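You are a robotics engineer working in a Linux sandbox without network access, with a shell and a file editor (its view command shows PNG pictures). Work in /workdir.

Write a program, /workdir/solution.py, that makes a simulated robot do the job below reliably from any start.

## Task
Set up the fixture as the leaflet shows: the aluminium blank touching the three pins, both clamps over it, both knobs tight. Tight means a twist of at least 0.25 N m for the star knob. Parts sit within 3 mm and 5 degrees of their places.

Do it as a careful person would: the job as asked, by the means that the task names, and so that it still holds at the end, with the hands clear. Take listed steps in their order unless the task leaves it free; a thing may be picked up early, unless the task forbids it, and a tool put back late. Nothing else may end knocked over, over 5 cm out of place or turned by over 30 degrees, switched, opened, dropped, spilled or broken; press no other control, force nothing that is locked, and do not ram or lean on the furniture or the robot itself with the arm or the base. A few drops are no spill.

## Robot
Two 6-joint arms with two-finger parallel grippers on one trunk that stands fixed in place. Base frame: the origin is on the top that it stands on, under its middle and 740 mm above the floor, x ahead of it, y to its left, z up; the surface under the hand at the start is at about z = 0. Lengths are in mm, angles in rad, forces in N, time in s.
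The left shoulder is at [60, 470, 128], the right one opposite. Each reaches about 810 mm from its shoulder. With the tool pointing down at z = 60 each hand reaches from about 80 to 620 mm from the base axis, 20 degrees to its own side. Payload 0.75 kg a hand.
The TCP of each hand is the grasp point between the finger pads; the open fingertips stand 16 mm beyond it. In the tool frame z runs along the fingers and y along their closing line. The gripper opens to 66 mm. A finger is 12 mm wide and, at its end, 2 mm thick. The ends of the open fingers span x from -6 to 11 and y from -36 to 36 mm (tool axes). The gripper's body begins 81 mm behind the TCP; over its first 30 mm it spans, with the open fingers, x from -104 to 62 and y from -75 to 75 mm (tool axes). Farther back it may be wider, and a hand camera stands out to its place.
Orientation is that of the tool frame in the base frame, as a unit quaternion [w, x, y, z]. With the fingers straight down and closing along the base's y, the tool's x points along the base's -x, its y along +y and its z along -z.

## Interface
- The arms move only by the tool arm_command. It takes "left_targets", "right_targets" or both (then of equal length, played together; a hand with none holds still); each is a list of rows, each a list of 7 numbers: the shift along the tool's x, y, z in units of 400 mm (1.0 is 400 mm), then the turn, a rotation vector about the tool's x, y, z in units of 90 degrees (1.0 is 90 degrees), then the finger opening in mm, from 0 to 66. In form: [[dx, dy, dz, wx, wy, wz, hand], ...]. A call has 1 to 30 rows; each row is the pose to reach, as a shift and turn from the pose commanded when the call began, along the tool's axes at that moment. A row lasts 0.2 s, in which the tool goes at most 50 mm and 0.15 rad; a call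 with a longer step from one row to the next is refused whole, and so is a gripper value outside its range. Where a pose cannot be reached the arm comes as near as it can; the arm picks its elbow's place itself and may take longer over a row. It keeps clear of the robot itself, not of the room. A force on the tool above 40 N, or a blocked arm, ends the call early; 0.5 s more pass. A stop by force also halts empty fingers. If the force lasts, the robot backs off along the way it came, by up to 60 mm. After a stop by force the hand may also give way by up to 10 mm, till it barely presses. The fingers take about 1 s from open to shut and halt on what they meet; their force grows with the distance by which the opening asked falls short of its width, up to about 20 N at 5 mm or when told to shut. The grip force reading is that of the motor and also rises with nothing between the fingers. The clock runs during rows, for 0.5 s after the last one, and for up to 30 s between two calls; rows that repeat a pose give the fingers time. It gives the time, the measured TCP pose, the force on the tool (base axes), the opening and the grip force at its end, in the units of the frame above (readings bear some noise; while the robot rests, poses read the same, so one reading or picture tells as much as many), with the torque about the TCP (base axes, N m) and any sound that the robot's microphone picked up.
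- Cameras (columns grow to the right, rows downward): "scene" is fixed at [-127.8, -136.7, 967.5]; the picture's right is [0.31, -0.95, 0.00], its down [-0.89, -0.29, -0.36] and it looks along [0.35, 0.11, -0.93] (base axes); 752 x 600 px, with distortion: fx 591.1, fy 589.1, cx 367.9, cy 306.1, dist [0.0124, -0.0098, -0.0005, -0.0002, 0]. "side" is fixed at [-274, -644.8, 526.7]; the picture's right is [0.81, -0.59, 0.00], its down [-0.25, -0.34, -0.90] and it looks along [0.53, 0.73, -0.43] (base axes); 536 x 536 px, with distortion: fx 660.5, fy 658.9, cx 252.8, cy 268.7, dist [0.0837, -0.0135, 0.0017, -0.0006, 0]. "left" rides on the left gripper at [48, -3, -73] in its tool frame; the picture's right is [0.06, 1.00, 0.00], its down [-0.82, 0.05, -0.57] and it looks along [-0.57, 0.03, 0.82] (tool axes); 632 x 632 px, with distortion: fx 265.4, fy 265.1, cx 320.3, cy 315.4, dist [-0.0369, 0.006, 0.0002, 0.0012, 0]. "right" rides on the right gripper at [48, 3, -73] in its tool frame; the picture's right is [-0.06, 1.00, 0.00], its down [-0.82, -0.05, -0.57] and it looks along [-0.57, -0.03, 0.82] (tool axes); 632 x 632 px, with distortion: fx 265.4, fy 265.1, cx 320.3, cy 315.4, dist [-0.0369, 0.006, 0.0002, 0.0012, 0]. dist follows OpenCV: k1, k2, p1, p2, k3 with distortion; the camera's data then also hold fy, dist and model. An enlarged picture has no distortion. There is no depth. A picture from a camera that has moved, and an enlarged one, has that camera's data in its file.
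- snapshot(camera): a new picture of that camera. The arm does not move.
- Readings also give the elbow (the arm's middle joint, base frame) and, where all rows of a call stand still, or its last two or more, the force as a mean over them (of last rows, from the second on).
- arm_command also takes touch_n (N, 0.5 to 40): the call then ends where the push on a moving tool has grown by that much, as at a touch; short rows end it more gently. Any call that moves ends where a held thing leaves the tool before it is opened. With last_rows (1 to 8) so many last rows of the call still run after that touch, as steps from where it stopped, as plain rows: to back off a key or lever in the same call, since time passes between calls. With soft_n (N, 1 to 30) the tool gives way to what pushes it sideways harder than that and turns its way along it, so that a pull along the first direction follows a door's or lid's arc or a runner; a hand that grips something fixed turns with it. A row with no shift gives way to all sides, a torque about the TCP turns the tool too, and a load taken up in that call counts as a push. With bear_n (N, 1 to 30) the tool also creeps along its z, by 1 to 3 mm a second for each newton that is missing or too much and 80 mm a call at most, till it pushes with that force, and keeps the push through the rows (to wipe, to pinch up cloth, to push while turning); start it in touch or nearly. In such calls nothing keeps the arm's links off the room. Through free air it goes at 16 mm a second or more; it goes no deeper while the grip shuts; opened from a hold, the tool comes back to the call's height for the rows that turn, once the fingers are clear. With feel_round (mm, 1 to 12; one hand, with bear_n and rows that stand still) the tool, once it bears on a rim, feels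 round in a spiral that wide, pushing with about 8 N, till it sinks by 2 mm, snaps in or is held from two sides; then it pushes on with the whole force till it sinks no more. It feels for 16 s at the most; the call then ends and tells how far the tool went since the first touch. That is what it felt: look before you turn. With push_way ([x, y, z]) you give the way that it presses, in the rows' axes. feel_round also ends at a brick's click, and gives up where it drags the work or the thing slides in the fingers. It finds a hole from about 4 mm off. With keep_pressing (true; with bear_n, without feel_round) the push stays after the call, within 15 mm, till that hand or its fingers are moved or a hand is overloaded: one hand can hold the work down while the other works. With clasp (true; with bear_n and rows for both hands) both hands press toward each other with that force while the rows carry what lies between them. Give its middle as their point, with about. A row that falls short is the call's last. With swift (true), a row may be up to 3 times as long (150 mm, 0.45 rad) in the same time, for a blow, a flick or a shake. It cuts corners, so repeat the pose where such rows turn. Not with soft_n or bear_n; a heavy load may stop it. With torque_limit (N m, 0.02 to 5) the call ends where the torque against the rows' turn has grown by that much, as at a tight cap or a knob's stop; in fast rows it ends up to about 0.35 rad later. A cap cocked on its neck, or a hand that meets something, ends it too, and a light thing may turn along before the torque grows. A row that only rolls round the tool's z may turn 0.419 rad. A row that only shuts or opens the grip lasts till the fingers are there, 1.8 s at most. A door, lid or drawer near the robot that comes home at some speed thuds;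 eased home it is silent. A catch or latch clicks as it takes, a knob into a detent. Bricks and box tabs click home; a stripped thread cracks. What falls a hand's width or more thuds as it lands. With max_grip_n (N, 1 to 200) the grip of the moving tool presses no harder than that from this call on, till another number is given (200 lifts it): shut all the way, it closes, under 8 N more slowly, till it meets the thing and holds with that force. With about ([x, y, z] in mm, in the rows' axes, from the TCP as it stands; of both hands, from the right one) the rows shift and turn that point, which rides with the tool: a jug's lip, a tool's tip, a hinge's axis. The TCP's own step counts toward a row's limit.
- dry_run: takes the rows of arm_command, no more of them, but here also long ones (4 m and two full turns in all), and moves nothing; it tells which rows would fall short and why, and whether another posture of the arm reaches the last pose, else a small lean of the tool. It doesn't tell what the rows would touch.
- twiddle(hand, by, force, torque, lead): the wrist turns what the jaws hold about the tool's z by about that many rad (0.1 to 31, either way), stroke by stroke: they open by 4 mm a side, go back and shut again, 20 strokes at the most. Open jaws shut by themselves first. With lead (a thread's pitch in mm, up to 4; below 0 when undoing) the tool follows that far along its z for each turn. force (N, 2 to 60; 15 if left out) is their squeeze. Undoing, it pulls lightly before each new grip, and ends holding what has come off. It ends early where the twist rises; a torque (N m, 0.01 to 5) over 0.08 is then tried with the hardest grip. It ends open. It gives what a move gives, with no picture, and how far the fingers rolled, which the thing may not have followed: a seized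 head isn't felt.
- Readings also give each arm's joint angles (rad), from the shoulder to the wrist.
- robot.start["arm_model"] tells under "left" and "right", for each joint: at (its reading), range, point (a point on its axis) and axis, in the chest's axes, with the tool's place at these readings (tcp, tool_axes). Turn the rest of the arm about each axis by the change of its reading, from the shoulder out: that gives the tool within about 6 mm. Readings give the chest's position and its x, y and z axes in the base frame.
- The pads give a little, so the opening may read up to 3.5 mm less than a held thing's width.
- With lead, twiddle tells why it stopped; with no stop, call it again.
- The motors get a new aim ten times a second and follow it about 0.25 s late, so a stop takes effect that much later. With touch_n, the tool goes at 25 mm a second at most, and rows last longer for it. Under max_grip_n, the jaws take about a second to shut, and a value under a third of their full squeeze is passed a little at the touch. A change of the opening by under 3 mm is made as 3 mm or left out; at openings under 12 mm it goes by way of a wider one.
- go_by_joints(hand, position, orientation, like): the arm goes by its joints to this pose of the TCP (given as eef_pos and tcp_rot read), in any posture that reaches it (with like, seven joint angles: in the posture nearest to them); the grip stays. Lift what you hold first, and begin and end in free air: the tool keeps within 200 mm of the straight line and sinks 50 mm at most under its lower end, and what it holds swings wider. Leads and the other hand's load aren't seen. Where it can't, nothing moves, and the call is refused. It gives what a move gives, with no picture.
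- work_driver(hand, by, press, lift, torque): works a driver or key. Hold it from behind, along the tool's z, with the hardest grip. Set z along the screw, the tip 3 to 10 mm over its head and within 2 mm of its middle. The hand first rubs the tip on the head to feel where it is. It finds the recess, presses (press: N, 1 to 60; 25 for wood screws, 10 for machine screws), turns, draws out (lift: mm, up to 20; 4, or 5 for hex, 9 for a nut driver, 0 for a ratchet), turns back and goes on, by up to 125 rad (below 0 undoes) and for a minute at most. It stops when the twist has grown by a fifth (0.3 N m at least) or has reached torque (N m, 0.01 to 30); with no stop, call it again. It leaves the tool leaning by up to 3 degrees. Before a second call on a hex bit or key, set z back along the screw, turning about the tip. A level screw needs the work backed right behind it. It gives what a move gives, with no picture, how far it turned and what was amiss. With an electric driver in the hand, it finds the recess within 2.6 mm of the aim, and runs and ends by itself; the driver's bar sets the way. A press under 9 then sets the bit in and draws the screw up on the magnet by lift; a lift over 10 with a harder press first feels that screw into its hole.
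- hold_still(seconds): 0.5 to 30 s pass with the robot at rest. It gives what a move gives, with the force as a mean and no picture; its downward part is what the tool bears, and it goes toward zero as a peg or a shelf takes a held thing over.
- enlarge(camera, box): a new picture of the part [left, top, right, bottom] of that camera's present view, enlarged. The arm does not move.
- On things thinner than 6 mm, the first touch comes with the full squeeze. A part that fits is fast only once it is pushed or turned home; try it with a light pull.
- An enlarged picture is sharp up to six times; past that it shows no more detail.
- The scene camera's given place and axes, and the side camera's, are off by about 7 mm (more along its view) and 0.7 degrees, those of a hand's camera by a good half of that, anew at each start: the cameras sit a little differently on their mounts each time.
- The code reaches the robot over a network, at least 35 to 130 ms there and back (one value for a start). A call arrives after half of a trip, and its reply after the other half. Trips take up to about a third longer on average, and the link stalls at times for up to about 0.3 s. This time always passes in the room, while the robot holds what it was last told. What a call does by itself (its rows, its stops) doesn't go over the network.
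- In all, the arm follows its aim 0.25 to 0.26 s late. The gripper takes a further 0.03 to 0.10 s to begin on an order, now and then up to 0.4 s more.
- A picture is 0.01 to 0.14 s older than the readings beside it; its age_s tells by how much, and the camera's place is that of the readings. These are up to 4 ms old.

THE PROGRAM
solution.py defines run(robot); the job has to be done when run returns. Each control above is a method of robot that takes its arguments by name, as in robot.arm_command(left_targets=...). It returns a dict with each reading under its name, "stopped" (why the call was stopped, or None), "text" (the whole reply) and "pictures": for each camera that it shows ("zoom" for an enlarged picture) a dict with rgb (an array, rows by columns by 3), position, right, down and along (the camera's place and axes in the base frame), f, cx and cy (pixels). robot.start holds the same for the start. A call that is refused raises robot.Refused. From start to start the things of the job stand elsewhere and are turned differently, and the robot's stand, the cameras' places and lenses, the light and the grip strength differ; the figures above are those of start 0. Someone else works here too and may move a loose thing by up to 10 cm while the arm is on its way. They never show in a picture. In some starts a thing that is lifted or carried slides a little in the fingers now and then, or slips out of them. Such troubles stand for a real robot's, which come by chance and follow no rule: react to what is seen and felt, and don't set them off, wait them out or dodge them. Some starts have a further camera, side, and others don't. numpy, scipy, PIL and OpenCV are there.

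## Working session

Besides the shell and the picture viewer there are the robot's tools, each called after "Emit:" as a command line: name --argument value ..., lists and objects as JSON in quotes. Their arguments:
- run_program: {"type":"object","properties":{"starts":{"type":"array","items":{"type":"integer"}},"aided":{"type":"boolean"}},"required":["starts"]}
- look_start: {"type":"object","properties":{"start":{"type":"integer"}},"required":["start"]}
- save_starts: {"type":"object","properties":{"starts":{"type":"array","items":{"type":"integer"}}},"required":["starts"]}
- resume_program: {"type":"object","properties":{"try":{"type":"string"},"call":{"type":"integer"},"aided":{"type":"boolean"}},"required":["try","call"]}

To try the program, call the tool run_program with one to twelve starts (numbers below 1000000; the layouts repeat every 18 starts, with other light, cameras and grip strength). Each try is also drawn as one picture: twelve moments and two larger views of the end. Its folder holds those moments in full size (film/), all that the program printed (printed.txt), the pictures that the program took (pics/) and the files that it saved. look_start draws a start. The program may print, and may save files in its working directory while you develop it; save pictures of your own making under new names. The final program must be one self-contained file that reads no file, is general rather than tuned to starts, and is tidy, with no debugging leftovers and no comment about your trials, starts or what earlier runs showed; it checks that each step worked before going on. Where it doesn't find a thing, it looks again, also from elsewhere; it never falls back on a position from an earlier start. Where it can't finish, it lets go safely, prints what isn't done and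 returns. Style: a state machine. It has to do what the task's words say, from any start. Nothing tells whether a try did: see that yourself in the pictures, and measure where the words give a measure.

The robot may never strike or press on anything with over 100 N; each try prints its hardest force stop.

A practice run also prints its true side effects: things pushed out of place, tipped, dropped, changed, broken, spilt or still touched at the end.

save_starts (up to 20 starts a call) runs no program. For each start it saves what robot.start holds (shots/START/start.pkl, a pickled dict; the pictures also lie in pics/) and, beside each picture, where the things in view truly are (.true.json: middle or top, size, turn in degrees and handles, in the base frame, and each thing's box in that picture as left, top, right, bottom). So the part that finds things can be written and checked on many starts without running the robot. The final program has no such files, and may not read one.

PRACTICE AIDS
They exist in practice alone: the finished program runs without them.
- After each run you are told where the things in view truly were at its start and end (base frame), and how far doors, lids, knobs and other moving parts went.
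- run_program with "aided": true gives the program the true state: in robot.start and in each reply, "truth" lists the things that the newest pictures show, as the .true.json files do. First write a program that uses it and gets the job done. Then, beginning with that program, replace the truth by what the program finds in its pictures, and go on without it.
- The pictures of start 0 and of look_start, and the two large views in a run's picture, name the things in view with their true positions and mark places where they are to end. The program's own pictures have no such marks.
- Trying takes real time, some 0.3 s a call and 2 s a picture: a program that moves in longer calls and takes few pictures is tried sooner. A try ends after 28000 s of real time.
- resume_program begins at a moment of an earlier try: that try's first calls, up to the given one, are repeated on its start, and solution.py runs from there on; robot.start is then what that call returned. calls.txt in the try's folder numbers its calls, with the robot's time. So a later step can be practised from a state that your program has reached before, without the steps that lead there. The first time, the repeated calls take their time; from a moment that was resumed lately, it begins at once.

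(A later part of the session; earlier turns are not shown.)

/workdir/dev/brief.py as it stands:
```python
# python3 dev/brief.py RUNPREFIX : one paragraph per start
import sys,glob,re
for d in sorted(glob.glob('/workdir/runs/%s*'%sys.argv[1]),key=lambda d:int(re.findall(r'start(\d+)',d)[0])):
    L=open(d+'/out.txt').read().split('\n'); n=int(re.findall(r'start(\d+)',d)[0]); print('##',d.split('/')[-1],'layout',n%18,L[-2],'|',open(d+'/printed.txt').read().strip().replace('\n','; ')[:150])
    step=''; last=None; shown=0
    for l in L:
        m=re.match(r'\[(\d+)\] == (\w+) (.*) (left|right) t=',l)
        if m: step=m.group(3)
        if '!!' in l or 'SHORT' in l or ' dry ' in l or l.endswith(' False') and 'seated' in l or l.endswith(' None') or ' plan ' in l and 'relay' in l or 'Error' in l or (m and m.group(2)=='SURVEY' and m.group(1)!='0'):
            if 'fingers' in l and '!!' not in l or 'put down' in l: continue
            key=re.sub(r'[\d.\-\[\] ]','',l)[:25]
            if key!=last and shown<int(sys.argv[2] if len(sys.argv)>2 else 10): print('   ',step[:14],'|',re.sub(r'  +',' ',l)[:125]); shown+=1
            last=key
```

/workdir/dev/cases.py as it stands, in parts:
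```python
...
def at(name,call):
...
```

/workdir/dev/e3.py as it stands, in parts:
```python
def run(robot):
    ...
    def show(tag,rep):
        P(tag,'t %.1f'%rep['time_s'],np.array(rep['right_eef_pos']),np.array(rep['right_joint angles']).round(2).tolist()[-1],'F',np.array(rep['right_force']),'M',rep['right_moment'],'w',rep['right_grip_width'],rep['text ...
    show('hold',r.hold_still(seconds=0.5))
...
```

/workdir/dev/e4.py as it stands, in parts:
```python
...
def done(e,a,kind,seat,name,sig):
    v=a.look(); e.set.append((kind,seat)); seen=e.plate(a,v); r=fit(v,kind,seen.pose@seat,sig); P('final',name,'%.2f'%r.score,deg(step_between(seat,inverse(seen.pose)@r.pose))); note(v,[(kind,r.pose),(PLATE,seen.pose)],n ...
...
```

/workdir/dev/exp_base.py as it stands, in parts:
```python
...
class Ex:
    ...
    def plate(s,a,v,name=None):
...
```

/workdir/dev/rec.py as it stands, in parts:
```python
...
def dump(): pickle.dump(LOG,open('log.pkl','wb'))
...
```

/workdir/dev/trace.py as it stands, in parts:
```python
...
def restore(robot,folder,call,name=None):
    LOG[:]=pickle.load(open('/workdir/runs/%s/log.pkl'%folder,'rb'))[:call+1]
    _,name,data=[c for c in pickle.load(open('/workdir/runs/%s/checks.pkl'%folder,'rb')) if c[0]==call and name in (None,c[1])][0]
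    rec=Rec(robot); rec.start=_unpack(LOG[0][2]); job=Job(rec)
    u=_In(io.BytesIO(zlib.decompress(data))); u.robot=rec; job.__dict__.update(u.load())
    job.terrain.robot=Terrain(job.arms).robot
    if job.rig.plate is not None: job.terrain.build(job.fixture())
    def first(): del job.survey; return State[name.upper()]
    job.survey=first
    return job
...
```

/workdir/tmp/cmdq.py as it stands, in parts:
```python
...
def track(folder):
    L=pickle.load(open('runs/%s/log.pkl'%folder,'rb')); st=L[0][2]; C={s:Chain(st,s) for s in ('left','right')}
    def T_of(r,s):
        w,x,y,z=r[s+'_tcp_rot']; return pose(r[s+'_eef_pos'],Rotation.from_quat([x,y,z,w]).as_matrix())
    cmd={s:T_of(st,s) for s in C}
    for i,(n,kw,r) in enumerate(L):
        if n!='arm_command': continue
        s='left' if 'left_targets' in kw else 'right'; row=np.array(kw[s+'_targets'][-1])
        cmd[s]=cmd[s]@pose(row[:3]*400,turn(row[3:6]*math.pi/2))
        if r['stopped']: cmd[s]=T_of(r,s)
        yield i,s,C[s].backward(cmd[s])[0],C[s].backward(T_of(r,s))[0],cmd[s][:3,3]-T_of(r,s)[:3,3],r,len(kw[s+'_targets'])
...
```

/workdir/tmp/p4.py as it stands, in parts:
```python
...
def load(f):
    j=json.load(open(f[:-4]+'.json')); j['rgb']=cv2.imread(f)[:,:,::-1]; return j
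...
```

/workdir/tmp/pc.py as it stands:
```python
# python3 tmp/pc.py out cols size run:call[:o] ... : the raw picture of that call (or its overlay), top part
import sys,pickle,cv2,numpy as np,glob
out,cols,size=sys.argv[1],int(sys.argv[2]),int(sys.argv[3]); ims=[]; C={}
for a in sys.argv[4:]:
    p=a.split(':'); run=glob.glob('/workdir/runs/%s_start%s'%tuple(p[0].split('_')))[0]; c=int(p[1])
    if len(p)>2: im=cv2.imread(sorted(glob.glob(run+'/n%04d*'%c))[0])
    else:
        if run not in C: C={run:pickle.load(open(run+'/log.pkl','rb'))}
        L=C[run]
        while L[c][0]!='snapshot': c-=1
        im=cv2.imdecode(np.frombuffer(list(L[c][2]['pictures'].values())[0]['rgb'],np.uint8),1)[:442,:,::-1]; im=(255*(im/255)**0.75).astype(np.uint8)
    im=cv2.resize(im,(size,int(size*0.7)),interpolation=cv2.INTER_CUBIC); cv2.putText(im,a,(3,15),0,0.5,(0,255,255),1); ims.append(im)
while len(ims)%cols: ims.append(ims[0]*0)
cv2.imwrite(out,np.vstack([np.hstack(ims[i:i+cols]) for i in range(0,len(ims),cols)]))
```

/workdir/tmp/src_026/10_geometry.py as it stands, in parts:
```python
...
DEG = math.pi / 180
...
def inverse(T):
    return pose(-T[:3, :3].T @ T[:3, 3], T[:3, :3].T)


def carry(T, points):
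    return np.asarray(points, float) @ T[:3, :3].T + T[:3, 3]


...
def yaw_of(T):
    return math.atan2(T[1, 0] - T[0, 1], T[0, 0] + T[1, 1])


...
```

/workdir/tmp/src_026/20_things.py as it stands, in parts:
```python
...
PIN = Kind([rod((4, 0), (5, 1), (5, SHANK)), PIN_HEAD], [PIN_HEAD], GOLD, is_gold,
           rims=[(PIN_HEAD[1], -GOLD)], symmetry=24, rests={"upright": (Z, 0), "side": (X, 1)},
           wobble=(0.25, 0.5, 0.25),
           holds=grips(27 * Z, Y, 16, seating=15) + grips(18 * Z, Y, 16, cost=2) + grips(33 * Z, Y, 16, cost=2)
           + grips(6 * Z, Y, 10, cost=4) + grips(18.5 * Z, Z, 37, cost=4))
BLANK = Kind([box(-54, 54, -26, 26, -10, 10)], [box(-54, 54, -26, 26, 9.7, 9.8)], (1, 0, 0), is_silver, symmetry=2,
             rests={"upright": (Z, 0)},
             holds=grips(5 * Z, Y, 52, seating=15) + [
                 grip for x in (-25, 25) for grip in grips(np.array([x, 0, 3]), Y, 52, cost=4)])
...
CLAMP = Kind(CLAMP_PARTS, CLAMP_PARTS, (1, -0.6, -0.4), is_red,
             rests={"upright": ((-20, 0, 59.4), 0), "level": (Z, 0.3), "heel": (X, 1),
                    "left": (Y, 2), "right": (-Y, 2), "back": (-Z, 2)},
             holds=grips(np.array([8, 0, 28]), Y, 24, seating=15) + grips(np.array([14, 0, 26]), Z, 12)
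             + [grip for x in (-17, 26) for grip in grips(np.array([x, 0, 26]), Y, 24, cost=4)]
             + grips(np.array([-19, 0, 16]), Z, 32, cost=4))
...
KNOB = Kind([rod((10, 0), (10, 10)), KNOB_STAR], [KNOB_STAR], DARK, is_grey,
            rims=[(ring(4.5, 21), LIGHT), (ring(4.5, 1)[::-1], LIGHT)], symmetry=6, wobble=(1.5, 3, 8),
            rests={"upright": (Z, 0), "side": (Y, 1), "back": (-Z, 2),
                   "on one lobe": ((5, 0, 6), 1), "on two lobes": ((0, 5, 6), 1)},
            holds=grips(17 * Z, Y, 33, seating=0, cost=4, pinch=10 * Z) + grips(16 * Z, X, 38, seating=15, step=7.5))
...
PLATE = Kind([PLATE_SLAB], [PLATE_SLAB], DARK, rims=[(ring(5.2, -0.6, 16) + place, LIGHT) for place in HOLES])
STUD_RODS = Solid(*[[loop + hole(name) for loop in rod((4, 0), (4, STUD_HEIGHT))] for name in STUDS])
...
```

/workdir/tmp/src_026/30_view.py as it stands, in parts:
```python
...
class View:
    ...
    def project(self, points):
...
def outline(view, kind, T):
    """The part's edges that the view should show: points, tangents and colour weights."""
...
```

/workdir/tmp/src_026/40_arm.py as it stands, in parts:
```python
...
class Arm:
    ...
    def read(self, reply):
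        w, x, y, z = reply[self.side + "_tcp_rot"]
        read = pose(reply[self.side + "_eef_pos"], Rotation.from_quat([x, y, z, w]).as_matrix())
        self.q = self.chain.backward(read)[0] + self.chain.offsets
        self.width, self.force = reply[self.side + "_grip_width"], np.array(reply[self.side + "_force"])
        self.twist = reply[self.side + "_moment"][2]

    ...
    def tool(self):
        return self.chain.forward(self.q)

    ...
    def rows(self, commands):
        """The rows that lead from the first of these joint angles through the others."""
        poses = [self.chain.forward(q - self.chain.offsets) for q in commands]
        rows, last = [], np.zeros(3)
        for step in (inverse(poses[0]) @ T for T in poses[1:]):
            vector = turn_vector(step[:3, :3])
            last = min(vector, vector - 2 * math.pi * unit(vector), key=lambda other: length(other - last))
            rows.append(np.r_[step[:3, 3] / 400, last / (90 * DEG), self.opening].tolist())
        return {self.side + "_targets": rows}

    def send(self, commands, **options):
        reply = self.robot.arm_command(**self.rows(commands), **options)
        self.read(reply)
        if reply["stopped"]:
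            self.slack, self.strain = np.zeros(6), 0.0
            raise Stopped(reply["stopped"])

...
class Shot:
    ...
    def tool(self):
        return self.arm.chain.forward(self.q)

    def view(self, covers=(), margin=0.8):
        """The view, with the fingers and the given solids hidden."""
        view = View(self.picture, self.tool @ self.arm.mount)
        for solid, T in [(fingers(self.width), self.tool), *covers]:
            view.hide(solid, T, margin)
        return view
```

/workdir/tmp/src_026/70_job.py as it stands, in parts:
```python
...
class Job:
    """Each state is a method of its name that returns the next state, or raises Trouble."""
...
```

```bash
cd /workdir; python3 dev/brief.py 026 12 | grep -v 'dry ' | cut -c1-190; grep -n 'blank' runs/026_start80/out.txt | head -n 3; awk -F'[][]' '$2>=195' runs/026_start80/out.txt | grep -v ' dry ' | cut -c1-220 | head -n 70
```

```text
## 026_start74 layout 2 [676] cpu 50 | 
    pin in B1 | [160] plan left relay w 16 o 38 c 0 tilt 2 at [172.2 150.7 35.5] q [ 1.2 0.1 2.1 -0. 0.9 0.7] effort 0.1
    knob tight on  | [547] plan right relay w 38 o 60 c 0 tilt 37 at [219.7 -40.1 19. ] q [ 1.4 0.9 1. -0.4 1.8 -0.6] effort 2.3
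     | [671] seated knob tight on B6 0.09 share 0.00 [ 0.1 0. 1.4 -0. 0. 3.6] z 40.4 False
## 026_start75 layout 3 [613] cpu 46 | 
    clamp on B6 | [308] plan right relay w 24 o 46 c 4 tilt 20 at [ 126.2 -216.1 23.7] q [ 1.6 0. 2.4 -0.4 0.9 -1. ] effort 2.7
## 026_start76 layout 4 [622] cpu 46 | 
    blank against  | [191] plan left relay w 52 o 66.0 c 4 tilt 0 at [358.7 236.4 24.2] q [0.7 0.3 1.9 0.1 1. 1.5] effort 2.1
## 026_start77 layout 5 [543] cpu 43 | 
## 026_start80 layout 8 [500] cpu 36 | Not done: blank against the pins (there is no room to put the part down); Not done: clamp on D3; Not done: clamp on B6; Not done: knob tight on D3; No
    blank against  | [231] !! Stopped stopped in row 6 (left hand): the held thing left the tool; the commanded pose is now the measured one
    blank against  | [429] !! load unseen [-1.2 0.6 1.5 -0.3 -1.3 0.1] vs plan [ 3.9 0.7 -0.4 -0.6 41.5 -0.3] w 51.8
    blank against  | [429] !! Trouble the part is not seen in the fingers
    blank against  | [435] !! Trouble there is no room to put the part down
    blank against  | [451] SHORT out of reach, approached as far as the arm can: row 2 (row 2: joint 5 at its end (1 is at the shoulder); short by
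    blank against  | [451] !! Trouble there is no room to put the part down
    blank against  | [453] SHORT out of reach, approached as far as the arm can: row 1 (row 1: joint 5 at its end (1 is at the shoulder); short by
    blank against  | [453] !! Trouble there is no room to put the part down
    blank against  | [455] SHORT out of reach, approached as far as the arm can: row 1 (row 1: joint 5 at its end (1 is at the shoulder); short by
    blank against  | [455] !! Trouble there is no room to put the part down
## 026_start83 layout 11 [543] cpu 44 | 
## 026_start85 layout 13 [551] cpu 43 | 
## 026_start87 layout 15 [572] cpu 40 | 
## 026_start90 layout 0 [579] cpu 45 | 
## 026_start97 layout 7 [733] cpu 53 | 
    clamp on B6 | [286] plan right relay w 12 o 34 c 0 tilt 31 at [ 352.8 -184.5 19.5] q [0.6 0.6 1.4 0.2 1.5 0.6] effort 25.5
    knob tight on  | [460] plan right relay w 38 o 60 c 0 tilt 0 at [ 367.7 -266.3 26.3] q [ 0.6 0.2 2. -0.1 0.9 0.8] effort 0.0
111:[206] == LOCATE blank against the pins right t=316
112:[206]  parts blank [('upright', 353, 224, 20, 0.95, 0.0)]
113:[206]  parts blank [('upright', 352, 224, 19, 0.97, 0.0)]
[198]  press 5 [-0.6  0.8 -0.3] strain 3.4 F [-0.2  0.4  2.8]
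[202]  press 4 [-0.6  0.6  3.7] strain 6.9 F [-2.6 -0.8 13.9]
[205] == VERIFY pin in B1 right t=316
[206]  plate 0.91 489 [-0.  -0.1 -0.   0.  -0.1  0.1]
[206]  seated pin in B1 0.91 share 0.95 [ 0.7  0.2 -0.9  0.1 -0.2 -0.4] z -13.9 True
[206] == NEXT pin in B1 right t=316
[206] == LOCATE blank against the pins right t=316
[206]  parts blank [('upright', 353, 224, 20, 0.95, 0.0)]
[206]  parts blank [('upright', 352, 224, 19, 0.97, 0.0)]
[206]  parts blank [('upright', 354, 225, 20, 0.91, 0.0)]
[206]  parts blank [('upright', 354, 226, 20, 0.9, 0.0)]
[206]  parts blank [('upright', 332, 214, 20, 0.47, 0.0)]
[206]  parts blank []
[206]  parts blank []
[206]  parts blank []
[211]  parts blank [('upright', 354, 223, 20, 0.98, 0.0)]
[211] == GRASP blank against the pins left t=328
[212]  plan left direct w 52 o 66.0 c 0 tilt 0 at [356.  219.7  24.8] q [0.7 0.3 1.9 0.  0.9 0.2] effort 0.0
[215]  parts blank [('upright', 354, 223, 20, 0.99, 0.0)]
[215]  settle 0 [ 0.2  0.5 -0. ]
[226]  press 11 [ 0.1 -0.1 -0.5] strain 0.0 F [-0.4 -0.4  2.8]
[226]  settle 0 [ 0.1 -0.1  0.5]
[229]  load 1.00 [-0.1  0.3  0.5  0.  -0.2 -0. ] vs plan [-0.1  0.3  0.6  0.  -0.3 -0. ] w 51.8
[229] == SEAT blank against the pins left t=351
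[230]  route [[354, 221, 43], [355, 176, 43], [356, 130, 43], [357, 85, 72], [331, 56, 107], [305, 27, 89], [279, -2, 107], [266, -17, 83]]
[231] STOPPED stopped in row 6 (left hand): the held thing left the tool; the commanded pose is now the measured one
[231] !! Stopped stopped in row 6 (left hand): the held thing left the tool; the commanded pose is now the measured one
[231] == RECOVER blank against the pins left t=354
[234] == NEXT blank against the pins left t=359
[234] == LOCATE blank against the pins left t=359
[238]  parts blank [('upright', 354, 218, 20, 0.94, 0.0)]
[238] == GRASP blank against the pins left t=363
[239]  plan left direct w 52 o 66.0 c 0 tilt 0 at [356.6 215.4  24.8] q [0.7 0.3 1.9 0.  0.9 0.1] effort 0.0
[242]  parts blank [('upright', 355, 218, 20, 0.98, 0.0)]
[243]  settle 1 [0.4 0.6 0. ]
[255]  press 12 [-0.  -0.2 -0.3] strain 0.0 F [1.2 0.9 3.3]
[255]  settle 0 [-0.  -0.2  0.7]
[258]  load 1.00 [-0.2  0.3  0.2  0.1 -0.1 -0.2] vs plan [-0.1  0.3  0.8  0.1  0.2 -0.2] w 51.8
[258] == SEAT blank against the pins left t=388
[259]  route [[354, 218, 43], [355, 173, 43], [356, 128, 43], [357, 83, 73], [331, 54, 107], [305, 26, 90], [279, -2, 107], [266, -17, 83]]
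[260]  route [[267, -20, 89], [266, -17, 83]]
[262]  load 0.98 [ 0.  -0.  -0.2  0.   0.1  0. ] vs plan [-0.1  0.3  0.6  0.2  0.3 -0.1] w 51.8
[262]  plate 0.78 200 [-3.4  2.6  0.5 -1.9 -0.   0.1]
[270]  settle 8 [3.6 1.2 0.7]
[271]  load 0.97 [ 0.  -0.   0.1  0.   0.  -0. ] vs plan [-0.1  0.2  0.7  0.2  0.3 -0.2] w 51.8
[271]  plate 0.79 206 [-0.6 -0.4  0.2  0.2  0.1  0. ]
[279]  settle 8 [ 3.6  1.1 -0.9]
[285] STOPPED stopped in row 1 (left hand): the arm was blocked; the commanded pose is now the measured one
[285] !! Stopped stopped in row 1 (left hand): the arm was blocked; the commanded pose is now the measured one
[285] == RECOVER blank against the pins left t=425
[287] == RELAY blank against the pins left t=428
[288]  put down (array([110., 140.,  10.]), array([0., 0., 1.]))
[288]  route [[267, -12, 89], [236, 18, 107], [206, 49, 107], [175, 79, 70], [144, 109, 59], [114, 140, 51]]
[290]  load 1.00 [-0.6  0.1  0.3 -0.2  0.8 -0.3] vs plan [-0.6  0.3  1.  -0.1  1.1 -0.5] w 51.8
[293]  settle 3 [-0.9 -0.2 -0.3]
[297]  press 4 [-0.4 -0.6  7.8] strain 4.9 F [-2.6  6.9 12.4]
[300] == LOCATE blank against the pins left t=449
[304]  parts blank [('upright', 109, 141, 20, 0.98, 0.0)]
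[304] == GRASP blank against the pins left t=452
[305]  plan left direct w 52 o 66.0 c 0 tilt 0 at [113.4 140.8  24.9] q [ 1.4  0.1  2.1  0.   0.9 -1.5] effort 0.1
[308]  parts blank [('upright', 110, 140, 20, 0.98, 0.0)]
[308]  settle 0 [0.4 0.9 0. ]
[319]  press 11 [ 0.5 -0.3  0.2] strain 0.0 F [ 0.7 -1.2  2.4]
[319]  settle 0 [ 0.5 -0.3  1.2]
[322]  load 1.00 [ 0.   0.3 -0.1 -0.2  0.  -0.1] vs plan [ 0.4  0.3  0.7 -0.2 -0.  -0.1] w 51.8
[322] == SEAT blank against the pins left t=475
[323]  route [[114, 143, 44], [144, 111, 59], [174, 80, 69], [204, 48, 107], [234, 17, 107], [264, -15, 88]]
[324]  route [[264, -15, 89], [264, -15, 83]]
[326]  load 0.96 [ 0.4 -0.1 -0.5  0.   5.9  0.2] vs plan [ 0.8  0.2  0.2 -0.2  5.9  0.1] w 51.8
[326]  plate 0.74 208 [-0.1  1.9  0.7 -2.2  0.2 -0.1]
```

```bash
cd /workdir && awk -F'[][]' '$2>=326 && $2<=452' runs/026_start80/out.txt | cut -c1-200 | grep -vE 'parts|route' | head -n 80; cat > tmp/calls.py <<'E'
# python3 tmp/calls.py 026_80 a b : the readings of these calls
import sys,pickle,numpy as np
np.set_printoptions(precision=2,suppress=True,linewidth=200)
L=pickle.load(open('/workdir/runs/%s/log.pkl'%sys.argv[1].replace('_','_start'),'rb'))
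for i in range(int(sys.argv[2]),int(sys.argv[3])+1):
    n,kw,r=L[i]
    if n!='arm_command': print(i,n,r.get('text','')[:200].replace('\n',' ') if n=='dry_run' else ''); continue
    s='left' if 'left_targets' in kw else 'right'; rows=np.array(kw[s+'_targets'])
    print(i,s[0],len(rows),rows[-1,:3]*400,rows[-1,3:6]*90,'->',r[s+'_eef_pos'],np.array(r[s+'_joint angles'])[[0,1,3,4,5,6]],r[s+'_force'],r[s+'_grip_width'],(r['stopped'] or '')[:50],r['text'][r['text'].index('out of reach'):][:150] if 'out of reach' in r['text'] else '')
E
python3 tmp/calls.py 026_80 258 286; python3 tmp/pc.py tmp/a.png 3 520 026_80:262:o 026_80:271:o 026_80:326:o
```

```text
[326]  load 0.96 [ 0.4 -0.1 -0.5  0.   5.9  0.2] vs plan [ 0.8  0.2  0.2 -0.2  5.9  0.1] w 51.8
[326]  plate 0.74 208 [-0.1  1.9  0.7 -2.2  0.2 -0.1]
[332]  settle 6 [-0.4 -1.   1.2]
[333]  load 0.93 [ 4.4  0.   0.1  0.  -2.2 -0.2] vs plan [ 1.9  0.2 -0.3 -0.1 23.8 -0.1] w 51.8
[333]  plate 0.85 181 [ 0.6  1.   0.3 -2.1  0.2  0.1]
[341]  settle 8 [3.6 0.5 0.4]
[346]  press 5 [ 3.8  1.2 -0.7] strain 3.7 F [13.7  4.4  2.1]
[353] STOPPED stopped in row 4 (left hand): the arm was blocked; the commanded pose is now the measured one
[353] !! Stopped stopped in row 4 (left hand): the arm was blocked; the commanded pose is now the measured one
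[353] == RECOVER blank against the pins left t=520
[355] == RELAY blank against the pins left t=523
[356]  put down (array([110., 140.,  10.]), array([0., 0., 1.]))
[359]  load 0.99 [-1.7 -0.   1.1 -0.4 -0.6 -0.6] vs plan [ 0.2  0.2  0.8 -0.3 23.1 -0.8] w 51.8
[361]  settle 2 [ 0.6 -0.3 -1. ]
[365]  press 4 [-0.1  0.5  7.6] strain 4.6 F [ 0.3  5.5 13.8]
[368] == LOCATE blank against the pins left t=549
[372] == GRASP blank against the pins left t=553
[373]  plan left direct w 52 o 66.0 c 0 tilt 0 at [113.9 141.7  25.5] q [ 1.4  0.1  2.1  0.   0.9 -1.5] effort 0.1
[378]  settle 1 [ 0.6  0.1 -0.7]
[389]  press 11 [-0.2  0.  -0.3] strain 0.0 F [ 0.4 -0.1  1.5]
[389]  settle 0 [-0.2  0.   0.7]
[392]  load 1.00 [ 0.1  0.3  0.2 -0.   0.   0.2] vs plan [-1.   0.3  0.1 -0.  -0.1  0.2] w 51.8
[392] == SEAT blank against the pins left t=583
[395]  load 1.00 [ 0.1 -0.1 -0.3  0.1  1.  -0.1] vs plan [-0.9  0.3 -0.2  0.1  0.9  0.2] w 51.8
[395]  plate 0.68 213 [-0.6  1.1  0.5 -1.8  0.3  0. ]
[398]  settle 3 [ 0.8  0.8 -1.4]
[399]  load 0.98 [ 4.2  0.   0.  -0.2 -2.  -0.1] vs plan [-0.   0.3 -0.2 -0.1 18.9 -0. ] w 51.8
[399]  plate 0.63 249 [ 0.4  0.6  0.5 -1.9  0.2  0. ]
[404]  settle 5 [ 0.6 -0.3  0.4]
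[409]  press 5 [ 0.2 -1.2  4.5] strain 10.1 F [1.1 4.3 5.3]
[412]  load 0.48 [ 3.5 -0.2 -6.4 -0.3  3.8 -0.2] vs plan [ 5.1  0.1 -1.9 -0.3 42.8 -0.3] w 51.8
[412]  plate 0.62 259 [ 0.4 -1.3 -0.1  0.3 -0.2  0.3]
[416]  settle 4 [-0.5 -0.3 -0.7]
[418]  press 2 [1.4 0.7 0.2] strain 0.4 F [-0.2  4.5 -0.3]
[426]  press 8 [ 1.5  0.6 13.7] strain 10.7 F [3.7 6.6 7. ]
[429]  !! load unseen [-1.2  0.6  1.5 -0.3 -1.3  0.1] vs plan [ 3.9  0.7 -0.4 -0.6 41.5 -0.3] w 51.8
[429] !! Trouble the part is not seen in the fingers
[429] == RECOVER blank against the pins left t=634
[431] == RELAY blank against the pins left t=637
[432]  put down (array([110., 140.,  10.]), array([0., 0., 1.]))
[435]  load 0.97 [ 2.1  0.1 -0.6 -0.2 -0.3 -0.4] vs plan [ 2.9  0.2  0.6 -0.3 62.4 -0.7] w 51.8
[435]  put down None
[435] !! Trouble there is no room to put the part down
[435] == RECOVER blank against the pins left t=652
[437] == RELAY blank against the pins left t=655
[437]  put down None
[437] !! Trouble there is no room to put the part down
[437] == RECOVER blank against the pins left t=655
[439] == RELAY blank against the pins left t=658
[439]  put down None
[439] !! Trouble there is no room to put the part down
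[439] == RECOVER blank against the pins left t=658
[441] == RELAY blank against the pins left t=661
[441]  put down None
[441] !! Trouble there is no room to put the part down
[441] == RECOVER blank against the pins left t=661
[443] == RELAY blank against the pins left t=664
[443]  put down None
[443] !! Trouble there is no room to put the part down
[443] == RECOVER blank against the pins left t=664
[445] == RELAY blank against the pins left t=667
[445]  put down None
[445] !! Trouble there is no room to put the part down
[445] == RECOVER blank against the pins left t=667
[447] == RELAY blank against the pins left t=670
[447]  put down None
[447] !! Trouble there is no room to put the part down
[447] == RECOVER blank against the pins left t=670
[449] == RELAY blank against the pins left t=672
[449]  put down None
[449] !! Trouble there is no room to put the part down
[449] == RECOVER blank against the pins left t=672
[451] SHORT out of reach, approached as far as the arm can: row 2 (row 2: joint 5 at its end (1 is at the shoulder); short by 9.0 mm and 0.0 rad) right_eef_pos: [287.5, -47
[451] == RELAY blank against the pins left t=675
[451]  put down None
[451] !! Trouble there is no room to put the part down
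[451] == RECOVER blank against the pins left t=675
258 snapshot 
259 dry_run every row is in reach
260 l 30 [-120.39 -219.89  -42.07] [  0.16   0.13 -49.25] -> [257.5, -23.5, 87.6] [ 1.2   0.67  1.03 -0.03  1.44  1.17] [-0.2, -0.3, 0.6] 51.8  
261 l 5 [-1.77  4.07 -3.  ] [ 0.69  0.27 -0.44] -> [256.4, -19.8, 77.9] [ 1.2   0.67  1.06 -0.02  1.42  1.17] [3.8, -9.2, -2.4] 51.8  
262 snapshot 
263 l 3 [5.57 2.51 4.73] [ 2.19 -0.23  0.11] -> [256.3, -15.2, 71.8] [ 1.19  0.62  1.16 -0.02  1.32  1.17] [7.0, -12.6, -3.2] 51.8  
264 l 3 [ 4.48 -2.65 -3.01] [ 0.15 -0.11  0.02] -> [256.5, -14.4, 72.3] [ 1.19  0.62  1.16 -0.02  1.32  1.18] [6.4, -7.5, -6.1] 51.8  
265 l 3 [ 3.49 -2.77  1.5 ] [-0.13  0.09 -0.01] -> [256.5, -14.2, 72.6] [ 1.19  0.62  1.16 -0.02  1.32  1.18] [4.9, -3.6, -5.8] 51.8  
266 l 3 [ 4.21 -1.72  3.53] [-0.22  0.53  1.28] -> [256.3, -14.1, 72.7] [ 1.19  0.62  1.16 -0.02  1.32  1.18] [2.9, 3.9, -5.8] 51.8  
267 l 3 [ 3.4  -2.27 -0.72] [0.18 0.38 0.95] -> [256.3, -15.0, 73.8] [ 1.19  0.62  1.16 -0.02  1.33  1.17] [2.7, 6.9, -7.3] 51.8  
268 l 3 [ 4.04  0.43 -0.94] [-0.04 -0.05 -0.32] -> [256.3, -15.1, 73.9] [ 1.19  0.62  1.16 -0.02  1.33  1.17] [6.1, 1.0, -7.0] 51.8  
269 l 3 [ 3.61 -1.26  0.67] [-0.01  0.03 -0.  ] -> [256.3, -15.1, 74.0] [ 1.19  0.62  1.16 -0.02  1.33  1.17] [8.9, -4.4, -2.8] 51.8  
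270 l 3 [ 3.67 -1.27  0.73] [-0.    0.03 -0.  ] -> [256.2, -15.1, 74.1] [ 1.2   0.62  1.16 -0.02  1.33  1.18] [11.2, -4.2, -4.2] 51.8  
271 snapshot 
272 l 3 [ 2.93 -5.16  7.55] [-2.01  0.39  0.91] -> [256.1, -17.8, 75.0] [ 1.2   0.65  1.11 -0.03  1.38  1.18] [4.6, 11.6, -2.7] 51.8  
273 l 3 [ 4.8   1.09 10.03] [-0.99  0.52  0.39] -> [256.0, -19.5, 72.2] [ 1.2   0.66  1.11 -0.03  1.36  1.18] [10.6, 0.1, 3.1] 51.8  
274 l 3 [3.74 0.93 4.23] [-0.85  0.36  0.34] -> [256.2, -18.7, 67.2] [ 1.2   0.67  1.11 -0.03  1.37  1.18] [10.1, 1.0, 0.8] 51.8  
275 l 3 [ 3.04 -1.18 -9.64] [ 0.98 -0.39 -0.2 ] -> [256.1, -18.3, 67.2] [ 1.2   0.67  1.11 -0.04  1.37  1.19] [15.1, -7.8, -1.7] 51.8  
276 l 3 [ 3.94 -0.36 -0.78] [-0.    0.55  1.13] -> [256.1, -18.3, 67.3] [ 1.2   0.67  1.11 -0.04  1.37  1.19] [12.1, -1.0, -5.4] 51.8  
277 l 3 [ 3.55 -0.57 -0.67] [0.05 0.43 0.8 ] -> [256.0, -18.5, 67.3] [ 1.2   0.67  1.11 -0.04  1.37  1.18] [19.4, -13.6, -1.9] 51.8  
278 l 3 [ 3.26 -0.57 -0.71] [ 0.06 -0.1  -0.32] -> [256.0, -18.4, 67.2] [ 1.2   0.67  1.11 -0.04  1.37  1.18] [20.4, -13.7, -2.7] 51.8  
279 l 3 [ 3.65 -0.47 -0.82] [0.01 0.01 0.  ] -> [255.9, -17.7, 67.0] [ 1.2   0.66  1.11 -0.04  1.36  1.19] [21.0, -12.9, -3.1] 51.8  
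280 l 5 [ 4.54 -0.3  12.75] [-0.92  0.89  0.81] -> [255.8, -17.6, 66.7] [ 1.2   0.66  1.11 -0.04  1.36  1.19] [17.4, -2.9, 1.4] 51.8  
281 l 4 [ 3.38 -1.3   3.31] [-0.07  0.44  0.59] -> [255.9, -18.0, 65.8] [ 1.2   0.66  1.12 -0.04  1.36  1.18] [17.4, 2.8, 0.6] 51.8  
282 l 4 [ 2.67 -1.57 -7.45] [ 0.87 -0.44 -0.35] -> [255.9, -17.9, 65.7] [ 1.2   0.66  1.12 -0.04  1.36  1.18] [22.2, -8.9, 0.5] 51.8  
283 l 4 [ 3.64 -0.91  1.38] [0.01 0.01 0.01] -> [255.7, -17.3, 65.2] [ 1.2   0.66  1.12 -0.04  1.35  1.19] [24.2, -9.5, 0.7] 51.8  
284 l 4 [ 3.22 -2.86  7.27] [-0.69  0.59  0.93] -> [255.7, -17.7, 64.9] [ 1.2   0.67  1.12 -0.04  1.36  1.18] [18.0, 8.9, 1.4] 51.8  
285 l 4 [ 3.8   0.63 -0.15] [-0.02 -0.07 -0.32] -> [255.7, -17.6, 64.7] [ 1.2   0.67  1.12 -0.04  1.36  1.18] [-2.2, 2.3, -1.3] 51.8 stopped in row 1 (left hand): the arm was blocked; 
286 l 3 [0. 0. 0.] [-0.  0.  0.] -> [255.8, -17.5, 64.3] [ 1.2   0.67  1.12 -0.04  1.36  1.18] [-0.8, 3.0, -1.6] 51.8  
```

View /workdir/tmp/a.png

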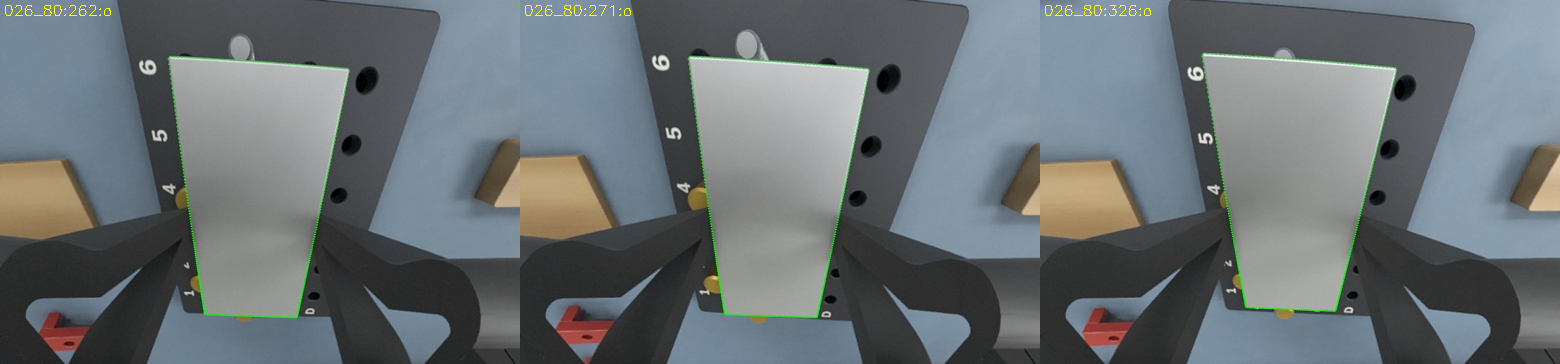

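```bash
cd /workdir && python3 - <<'E'
exec(open('/workdir/dev/cases.py').read())
for c in (206,229,262,271):
    J,s,v=at('026_80',c+ (c in (206,229)))
    print(c,J.rig.plate[:3,3],yaw_of(J.rig.plate)/DEG,J.arm.side,J.arm.tool[:3,3],[ (a.chain.offsets/DEG).round(1) for a in J.arms])
    if J.held is not None: print(' blank on plate',(inverse(J.rig.plate)@s.tool@J.held)[:3,3])
J,s,v=at('026_80',262); view=s.view()
note=None
im=(255*(view.rgb[:,:,::-1]/255)**0.75).astype(np.uint8)
for p in view.project(carry(J.rig.plate,outline(view,PLATE,J.rig.plate)[0])): cv2.circle(im,tuple(np.int32(p)),1,(0,255,0),-1)
for p in view.project(carry(J.rig.plate,STUD_RODS.corners)): cv2.circle(im,tuple(np.int32(p)),1,(0,0,255),-1)
cv2.imwrite('tmp/a.png',cv2.resize(im[:442],None,fx=1.5,fy=1.5))
E
grep -E 'plate|==' runs/026_start80/out.txt | head -n 75 | cut -c1-110 | paste - - | cut -c1-200
```

```text
206 [252.51  -7.5   16.  ] 176.5852522475317 right [330.27 -27.86  81.78] [array([-1.6,  0.1, -0.4, -1.2,  0.3,  3.3]), array([ 0.9,  0.2, -0.2, -0.1,  2.3, -1. ])]
229 [252.51  -7.5   16.  ] 176.5852522475317 left [354.37 221.3   38.64] [array([-1.6,  0.1, -0.4, -1.2,  0.3,  3.3]), array([ 0.9,  0.2, -0.2, -0.1,  2.3, -1. ])]
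 blank on plate [ -85.63 -237.74    7.07]
262 [252.51  -7.5   16.  ] 176.5852522475317 left [265.93 -16.53  78.86] [array([-1.6,  0.1, -0.4, -1.2,  0.3,  3.3]), array([ 0.9,  0.2, -0.2, -0.1,  2.3, -1. ])]
 blank on plate [-10.07   7.81  47.1 ]
271 [252.51  -7.5   16.  ] 176.5852522475317 left [265.71 -11.91  75.08] [array([-1.6,  0.1, -0.4, -1.2,  0.3,  3.3]), array([ 0.9,  0.2, -0.2, -0.1,  2.3, -1. ])]
 blank on plate [-9.82  3.84 43.26]
[0] == SURVEY  left t=0	[3]  plate 0.97 545 [287.9  -8.5  10.9]
[5]  no plate	[7]  plate 0.63 303 [-22.1   7.3  -4.   -0.4  -0.    0. ]
[9]  no plate	[12]  plate 0.99 578 [18.  12.4  4.9  1.8 -0.9 -4.1]
[14]  no plate	[16]  plate 0.99 311 [ 0.5  5.4 -2.1  0.5  0.3  0. ]
[18]  no plate	[18] == CALIBRATE  right t=24
[21]  plate 0.92 605 [-0.1 -0.5  0.9  0.  -0.1  0. ]	[24]  plate 0.87 568 [-0.4 -0.3  0.2 -0.2 -0.   0. ]
[28]  plate 0.84 544 [ 1.5 -0.   0.4 -0.2  0.   0.1]	[33]  plate 0.95 610 [20.6 -2.3  1.3 -0.   0.6 -0.2]
[36]  plate 0.84 566 [1.1 1.3 1.6 0.3 0.3 0.1]	[40]  plate 0.90 580 [-0.4 -1.8  0.1 -0.1 -0.1 -0.1]
[40] == NEXT  left t=72	[40] == LOCATE pin in A2 left t=72
[44] == GRASP pin in A2 left t=78	[61] == SEAT pin in A2 left t=107
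[65]  plate 0.91 610 [-0.1  1.1  0.3 -0.1  0.3 -0.2]	[69]  plate 0.90 564 [-0.2  0.2  0.4 -0.2  0.2 -0.2]
[85] == VERIFY pin in A2 left t=142	[86]  plate 0.86 722 [-0.1  0.6  0.7  0.1  0.4 -0.1]
[86] == NEXT pin in A2 left t=142	[86] == LOCATE pin in A4 left t=142
[90] == GRASP pin in A4 left t=149	[107] == SEAT pin in A4 left t=177
[111]  plate 0.93 621 [ 0.3 -0.1  0.1  0.  -0.   0.1]	[115]  plate 0.93 590 [ 0.1 -0.2  0.1  0.  -0.1  0.1]
[131] == VERIFY pin in A4 left t=214	[132]  plate 0.89 664 [ 0.   0.  -0.2 -0.1  0.1  0. ]
[132] == NEXT pin in A4 left t=214	[132] == LOCATE pin in B1 left t=214
[137] == GRASP pin in B1 right t=226	[158] == SEAT pin in B1 right t=256
[161]  no plate	[164]  no plate
[180]  no plate	[191]  plate 0.96 465 [-27.2   0.5  -0.6   0.2  -0.3  -0. ]
[205] == VERIFY pin in B1 right t=316	[206]  plate 0.91 489 [-0.  -0.1 -0.   0.  -0.1  0.1]
[206] == NEXT pin in B1 right t=316	[206] == LOCATE blank against the pins right t=316
[211] == GRASP blank against the pins left t=328	[229] == SEAT blank against the pins left t=351
[231] == RECOVER blank against the pins left t=354	[234] == NEXT blank against the pins left t=359
[234] == LOCATE blank against the pins left t=359	[238] == GRASP blank against the pins left t=363
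[258] == SEAT blank against the pins left t=388	[262]  plate 0.78 200 [-3.4  2.6  0.5 -1.9 -0.   0.1]
[271]  plate 0.79 206 [-0.6 -0.4  0.2  0.2  0.1  0. ]	[285] == RECOVER blank against the pins left t=425
[287] == RELAY blank against the pins left t=428	[300] == LOCATE blank against the pins left t=449
[304] == GRASP blank against the pins left t=452	[322] == SEAT blank against the pins left t=475
[326]  plate 0.74 208 [-0.1  1.9  0.7 -2.2  0.2 -0.1]	[333]  plate 0.85 181 [ 0.6  1.   0.3 -2.1  0.2  0.1]
[353] == RECOVER blank against the pins left t=520	[355] == RELAY blank against the pins left t=523
[368] == LOCATE blank against the pins left t=549	[372] == GRASP blank against the pins left t=553
[392] == SEAT blank against the pins left t=583	[395]  plate 0.68 213 [-0.6  1.1  0.5 -1.8  0.3  0. ]
[399]  plate 0.63 249 [ 0.4  0.6  0.5 -1.9  0.2  0. ]	[412]  plate 0.62 259 [ 0.4 -1.3 -0.1  0.3 -0.2  0.3]
[429] == RECOVER blank against the pins left t=634	[431] == RELAY blank against the pins left t=637
[435] == RECOVER blank against the pins left t=652	[437] == RELAY blank against the pins left t=655
[437] == RECOVER blank against the pins left t=655	[439] == RELAY blank against the pins left t=658
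[439] == RECOVER blank against the pins left t=658	
```

View /workdir/tmp/a.png

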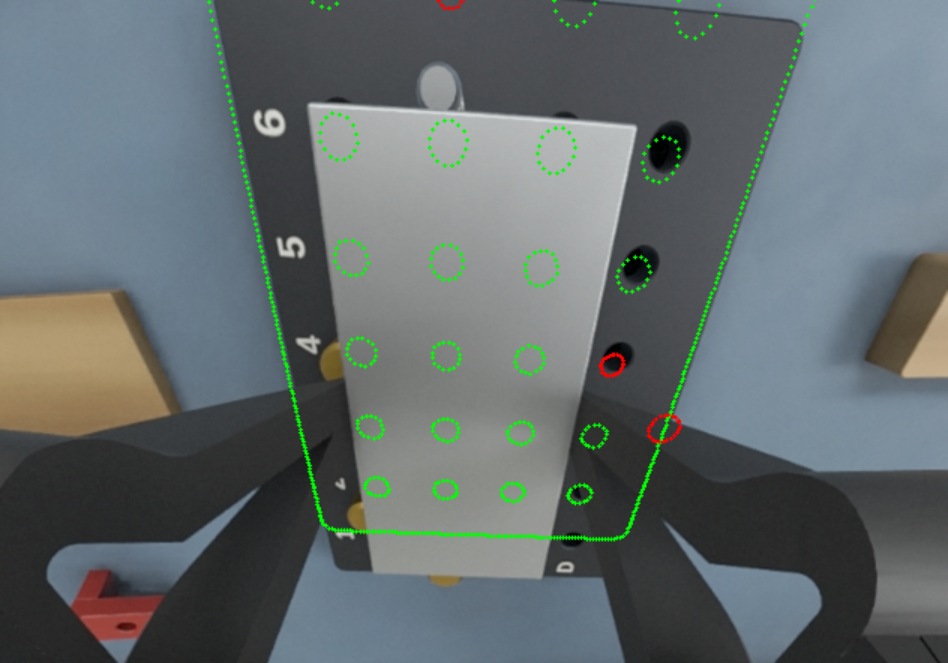

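```bash
cd /workdir && awk -F'[][]' '$2>=158 && $2<=206' runs/026_start80/out.txt | cut -c1-170; python3 tmp/pc.py tmp/b.png 3 520 026_80:7 026_80:161 026_80:164 026_80:180 026_80:191 026_80:206
```

```text
[158]  load 1.00 [-0.2 -0.   0.2 -0.   0.1  0. ] vs plan [ 0.2 -0.   0.3 -0.   0.1  0. ] w 14.8
[158] == SEAT pin in B1 right t=256
[159]  route [[454, -21, 55], [404, -24, 71], [355, -27, 71]]
[161]  load 1.00 [ 0.1 -0.  -0.4 -0.  -0.1  0. ] vs plan [ 0.4 -0.  -0.1 -0.   0.   0. ] w 14.8
[161]  no plate
[163]  settle 2 [-1.   0.1  2. ]
[164]  load 0.98 [ 0.   0.  -0.1 -0.  -0.   0. ] vs plan [ 0.4  0.  -0.2 -0.  -0.   0. ] w 14.8
[164]  no plate
[171]  settle 7 [ 0.6 -0.4  1.1]
[177]  press 6 [ 0.3 -0.4  4.2] strain 10.4 F [ 1.3 -0.6  9.9]
[180]  load 0.85 [ 0.6  0.  -1.3  0.   0.  -0. ] vs plan [ 1.   0.  -1.5 -0.   0.   0. ] w 14.8
[180]  no plate
[185]  settle 5 [ 0.2 -0.4  0.4]
[188]  press 3 [1.3 2.2 5.1] strain 6.8 F [-1.5 -1.5  7.8]
[191]  load 0.85 [-0. -0.  0.  0. -0. -0.] vs plan [ 1.   0.  -1.5 -0.   0.   0. ] w 14.8
[191]  plate 0.96 465 [-27.2   0.5  -0.6   0.2  -0.3  -0. ]
[193]  settle 2 [-0.2 -0.1 -0.3]
[198]  press 5 [-0.6  0.8 -0.3] strain 3.4 F [-0.2  0.4  2.8]
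[202]  press 4 [-0.6  0.6  3.7] strain 6.9 F [-2.6 -0.8 13.9]
[205] == VERIFY pin in B1 right t=316
[206]  plate 0.91 489 [-0.  -0.1 -0.   0.  -0.1  0.1]
[206]  seated pin in B1 0.91 share 0.95 [ 0.7  0.2 -0.9  0.1 -0.2 -0.4] z -13.9 True
[206] == NEXT pin in B1 right t=316
[206] == LOCATE blank against the pins right t=316
[206]  parts blank [('upright', 353, 224, 20, 0.95, 0.0)]
[206]  parts blank [('upright', 352, 224, 19, 0.97, 0.0)]
[206]  parts blank [('upright', 354, 225, 20, 0.91, 0.0)]
[206]  parts blank [('upright', 354, 226, 20, 0.9, 0.0)]
[206]  parts blank [('upright', 332, 214, 20, 0.47, 0.0)]
[206]  parts blank []
[206]  parts blank []
[206]  parts blank []
```

View /workdir/tmp/b.png

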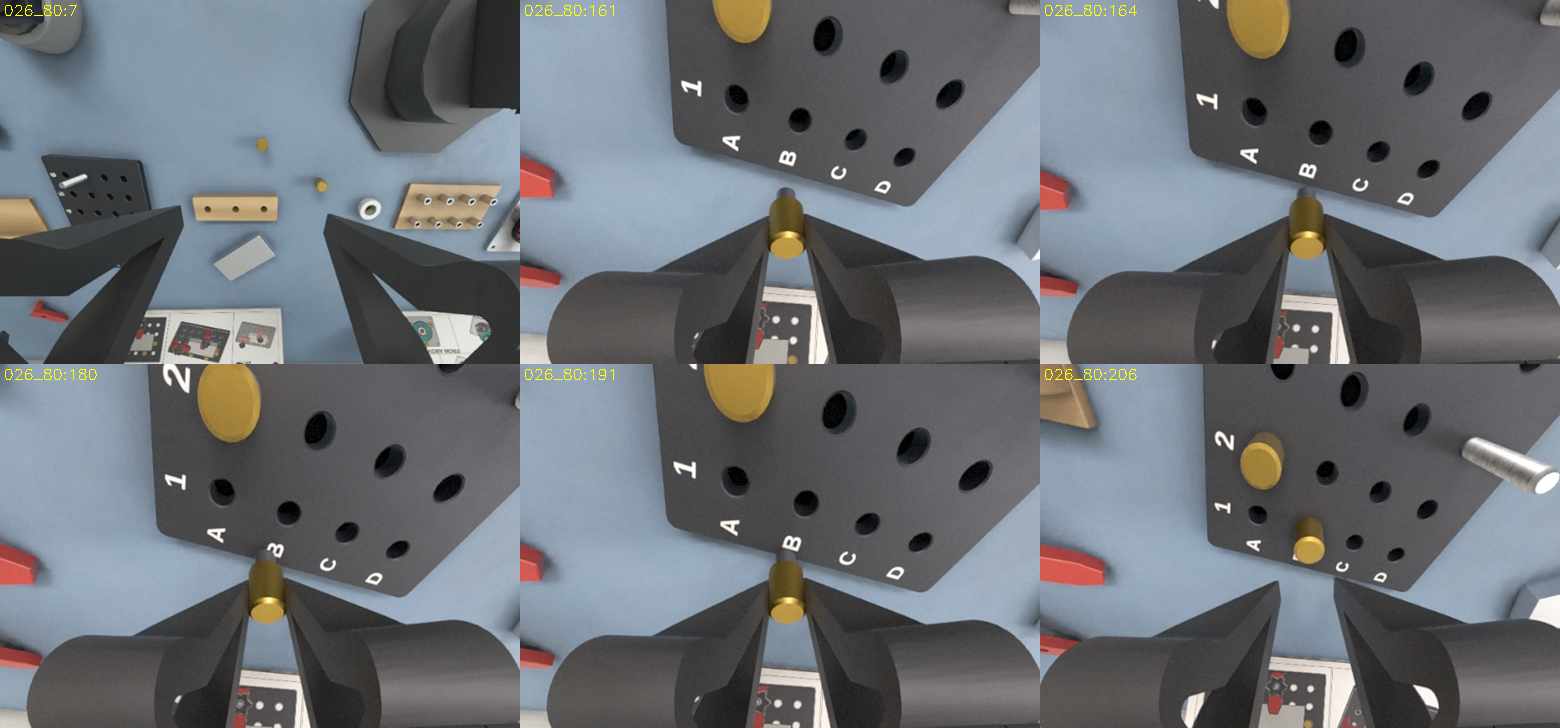

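```bash
cd /workdir && cat dev/replay.py
```

```text
# python3 dev/replay.py RUN [program] : feeds a program the logged replies, checks that it asks the same, tells its memory
import sys,pickle,resource,time,numpy as np,cv2
L=pickle.load(open('/workdir/runs/%s/log.pkl'%sys.argv[1],'rb'))
def un(r):
    if not r.get('pictures'): return r
    return {**r,'pictures':{k:{**p,'rgb':cv2.imdecode(np.frombuffer(p['rgb'],np.uint8),1)} for k,p in r['pictures'].items()}}
def rss(): return resource.getrusage(resource.RUSAGE_SELF).ru_maxrss//1024
class Diverged(BaseException): pass
class R:
    class Refused(Exception): pass
    i=0; worst=0; peak=0
    start=un(L[0][2])
    def __getattr__(s,n):
        def g(**kw):
            s.i+=1; name,k,r=L[s.i]
            if name=='refused': raise s.Refused()
            if name!=n or set(k)!=set(kw): raise Diverged('%d %s %s'%(s.i,name,n))
            for key in k:
                if key.endswith('targets'):
                    if len(k[key])!=len(kw[key]): raise Diverged('%d rows'%s.i)
                    s.worst=max(s.worst,np.abs(np.array(k[key])-kw[key])[:,:3].max()*400)
            if '-v' in sys.argv and rss()>s.peak+8: s.peak=rss(); print(s.i,n,s.peak)
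            return un(r)
        return g
print('log',rss()); G={'__name__':'solution'}
exec(compile(open(sys.argv[2] if len(sys.argv)>2 else '/workdir/solution.py').read(),'solution.py','exec'),G); print('loaded',rss())
r=R(); t=time.process_time()
try: G['run'](r)
except Diverged as e: print('diverged',e)
print('calls',r.i,'of',len(L)-1,'worst %.3f mm'%r.worst,'peak',rss(),'cpu %.0f'%(time.process_time()-t))
```

```bash
cd /workdir && cat > tmp/alt.py <<'E'

import pickle as _pk, os as _os, sys as _sys
ALT=[]
_sp0=Job.sight_plate
def _sp(self,shot,covers=()):
    rec=dict(call=self.robot.i,side=shot.arm.side,picture={k:(cv2.imencode('.png',v)[1] if k=='rgb' else v) for k,v in shot.picture.items()},camera=shot.tool@shot.arm.mount,tool=shot.tool,width=shot.width,
             covers=[([k for k,v in KK.items() if v.body is s][0],T) for s,T in covers],done=[([k for k,v in KK.items() if v is s.kind][0],T) for s,T in self.done.items()],plate=self.rig.plate,cal=shot.arm in self.calibrated)
    r=_sp0(self,shot,covers); rec['out']=r; rec['after']=self.rig.plate; ALT.append(rec); return r
KK=dict(pin=PIN,blank=BLANK,clamp=CLAMP,knob=KNOB)
Job.sight_plate=_sp
def run(robot):
    try: Job(robot).run()
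    finally: _pk.dump(ALT,open('/workdir/tmp/plates/%s.pkl'%_sys.argv[1],'wb'))
E
mkdir -p tmp/plates; (for f in tmp/src_026/*.py tmp/alt.py; do cat $f; echo; done) > tmp/p26.py; (for f in tmp/src_025/*.py tmp/alt.py; do cat $f; echo; done) > tmp/p25.py
(ls runs | grep '^026' | sed 's/$/ tmp\/p26.py/'; ls runs | grep '^025' | sed 's/$/ tmp\/p25.py/') | xargs -P 2 -L 1 python3 dev/replay.py | grep -E 'calls|div'
```

```text
calls 613 of 613 worst 0.000 mm peak 273 cpu 40
calls 676 of 676 worst 0.000 mm peak 293 cpu 44
calls 622 of 622 worst 0.000 mm peak 307 cpu 39
calls 543 of 543 worst 0.000 mm peak 298 cpu 36
calls 500 of 500 worst 0.000 mm peak 267 cpu 29
calls 543 of 543 worst 0.000 mm peak 286 cpu 38
calls 551 of 551 worst 0.000 mm peak 267 cpu 37
calls 572 of 572 worst 0.000 mm peak 273 cpu 34
calls 579 of 579 worst 0.000 mm peak 291 cpu 38
calls 733 of 733 worst 0.000 mm peak 277 cpu 44
calls 622 of 622 worst 0.000 mm peak 304 cpu 45
calls 616 of 616 worst 0.000 mm peak 288 cpu 40
calls 633 of 633 worst 0.000 mm peak 277 cpu 39
calls 715 of 715 worst 0.000 mm peak 283 cpu 49
calls 579 of 579 worst 0.000 mm peak 304 cpu 37
calls 627 of 627 worst 0.000 mm peak 282 cpu 38
calls 639 of 639 worst 0.000 mm peak 291 cpu 40
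calls 755 of 755 worst 0.000 mm peak 297 cpu 49
calls 601 of 601 worst 0.000 mm peak 299 cpu 42
calls 571 of 571 worst 0.000 mm peak 274 cpu 33
```

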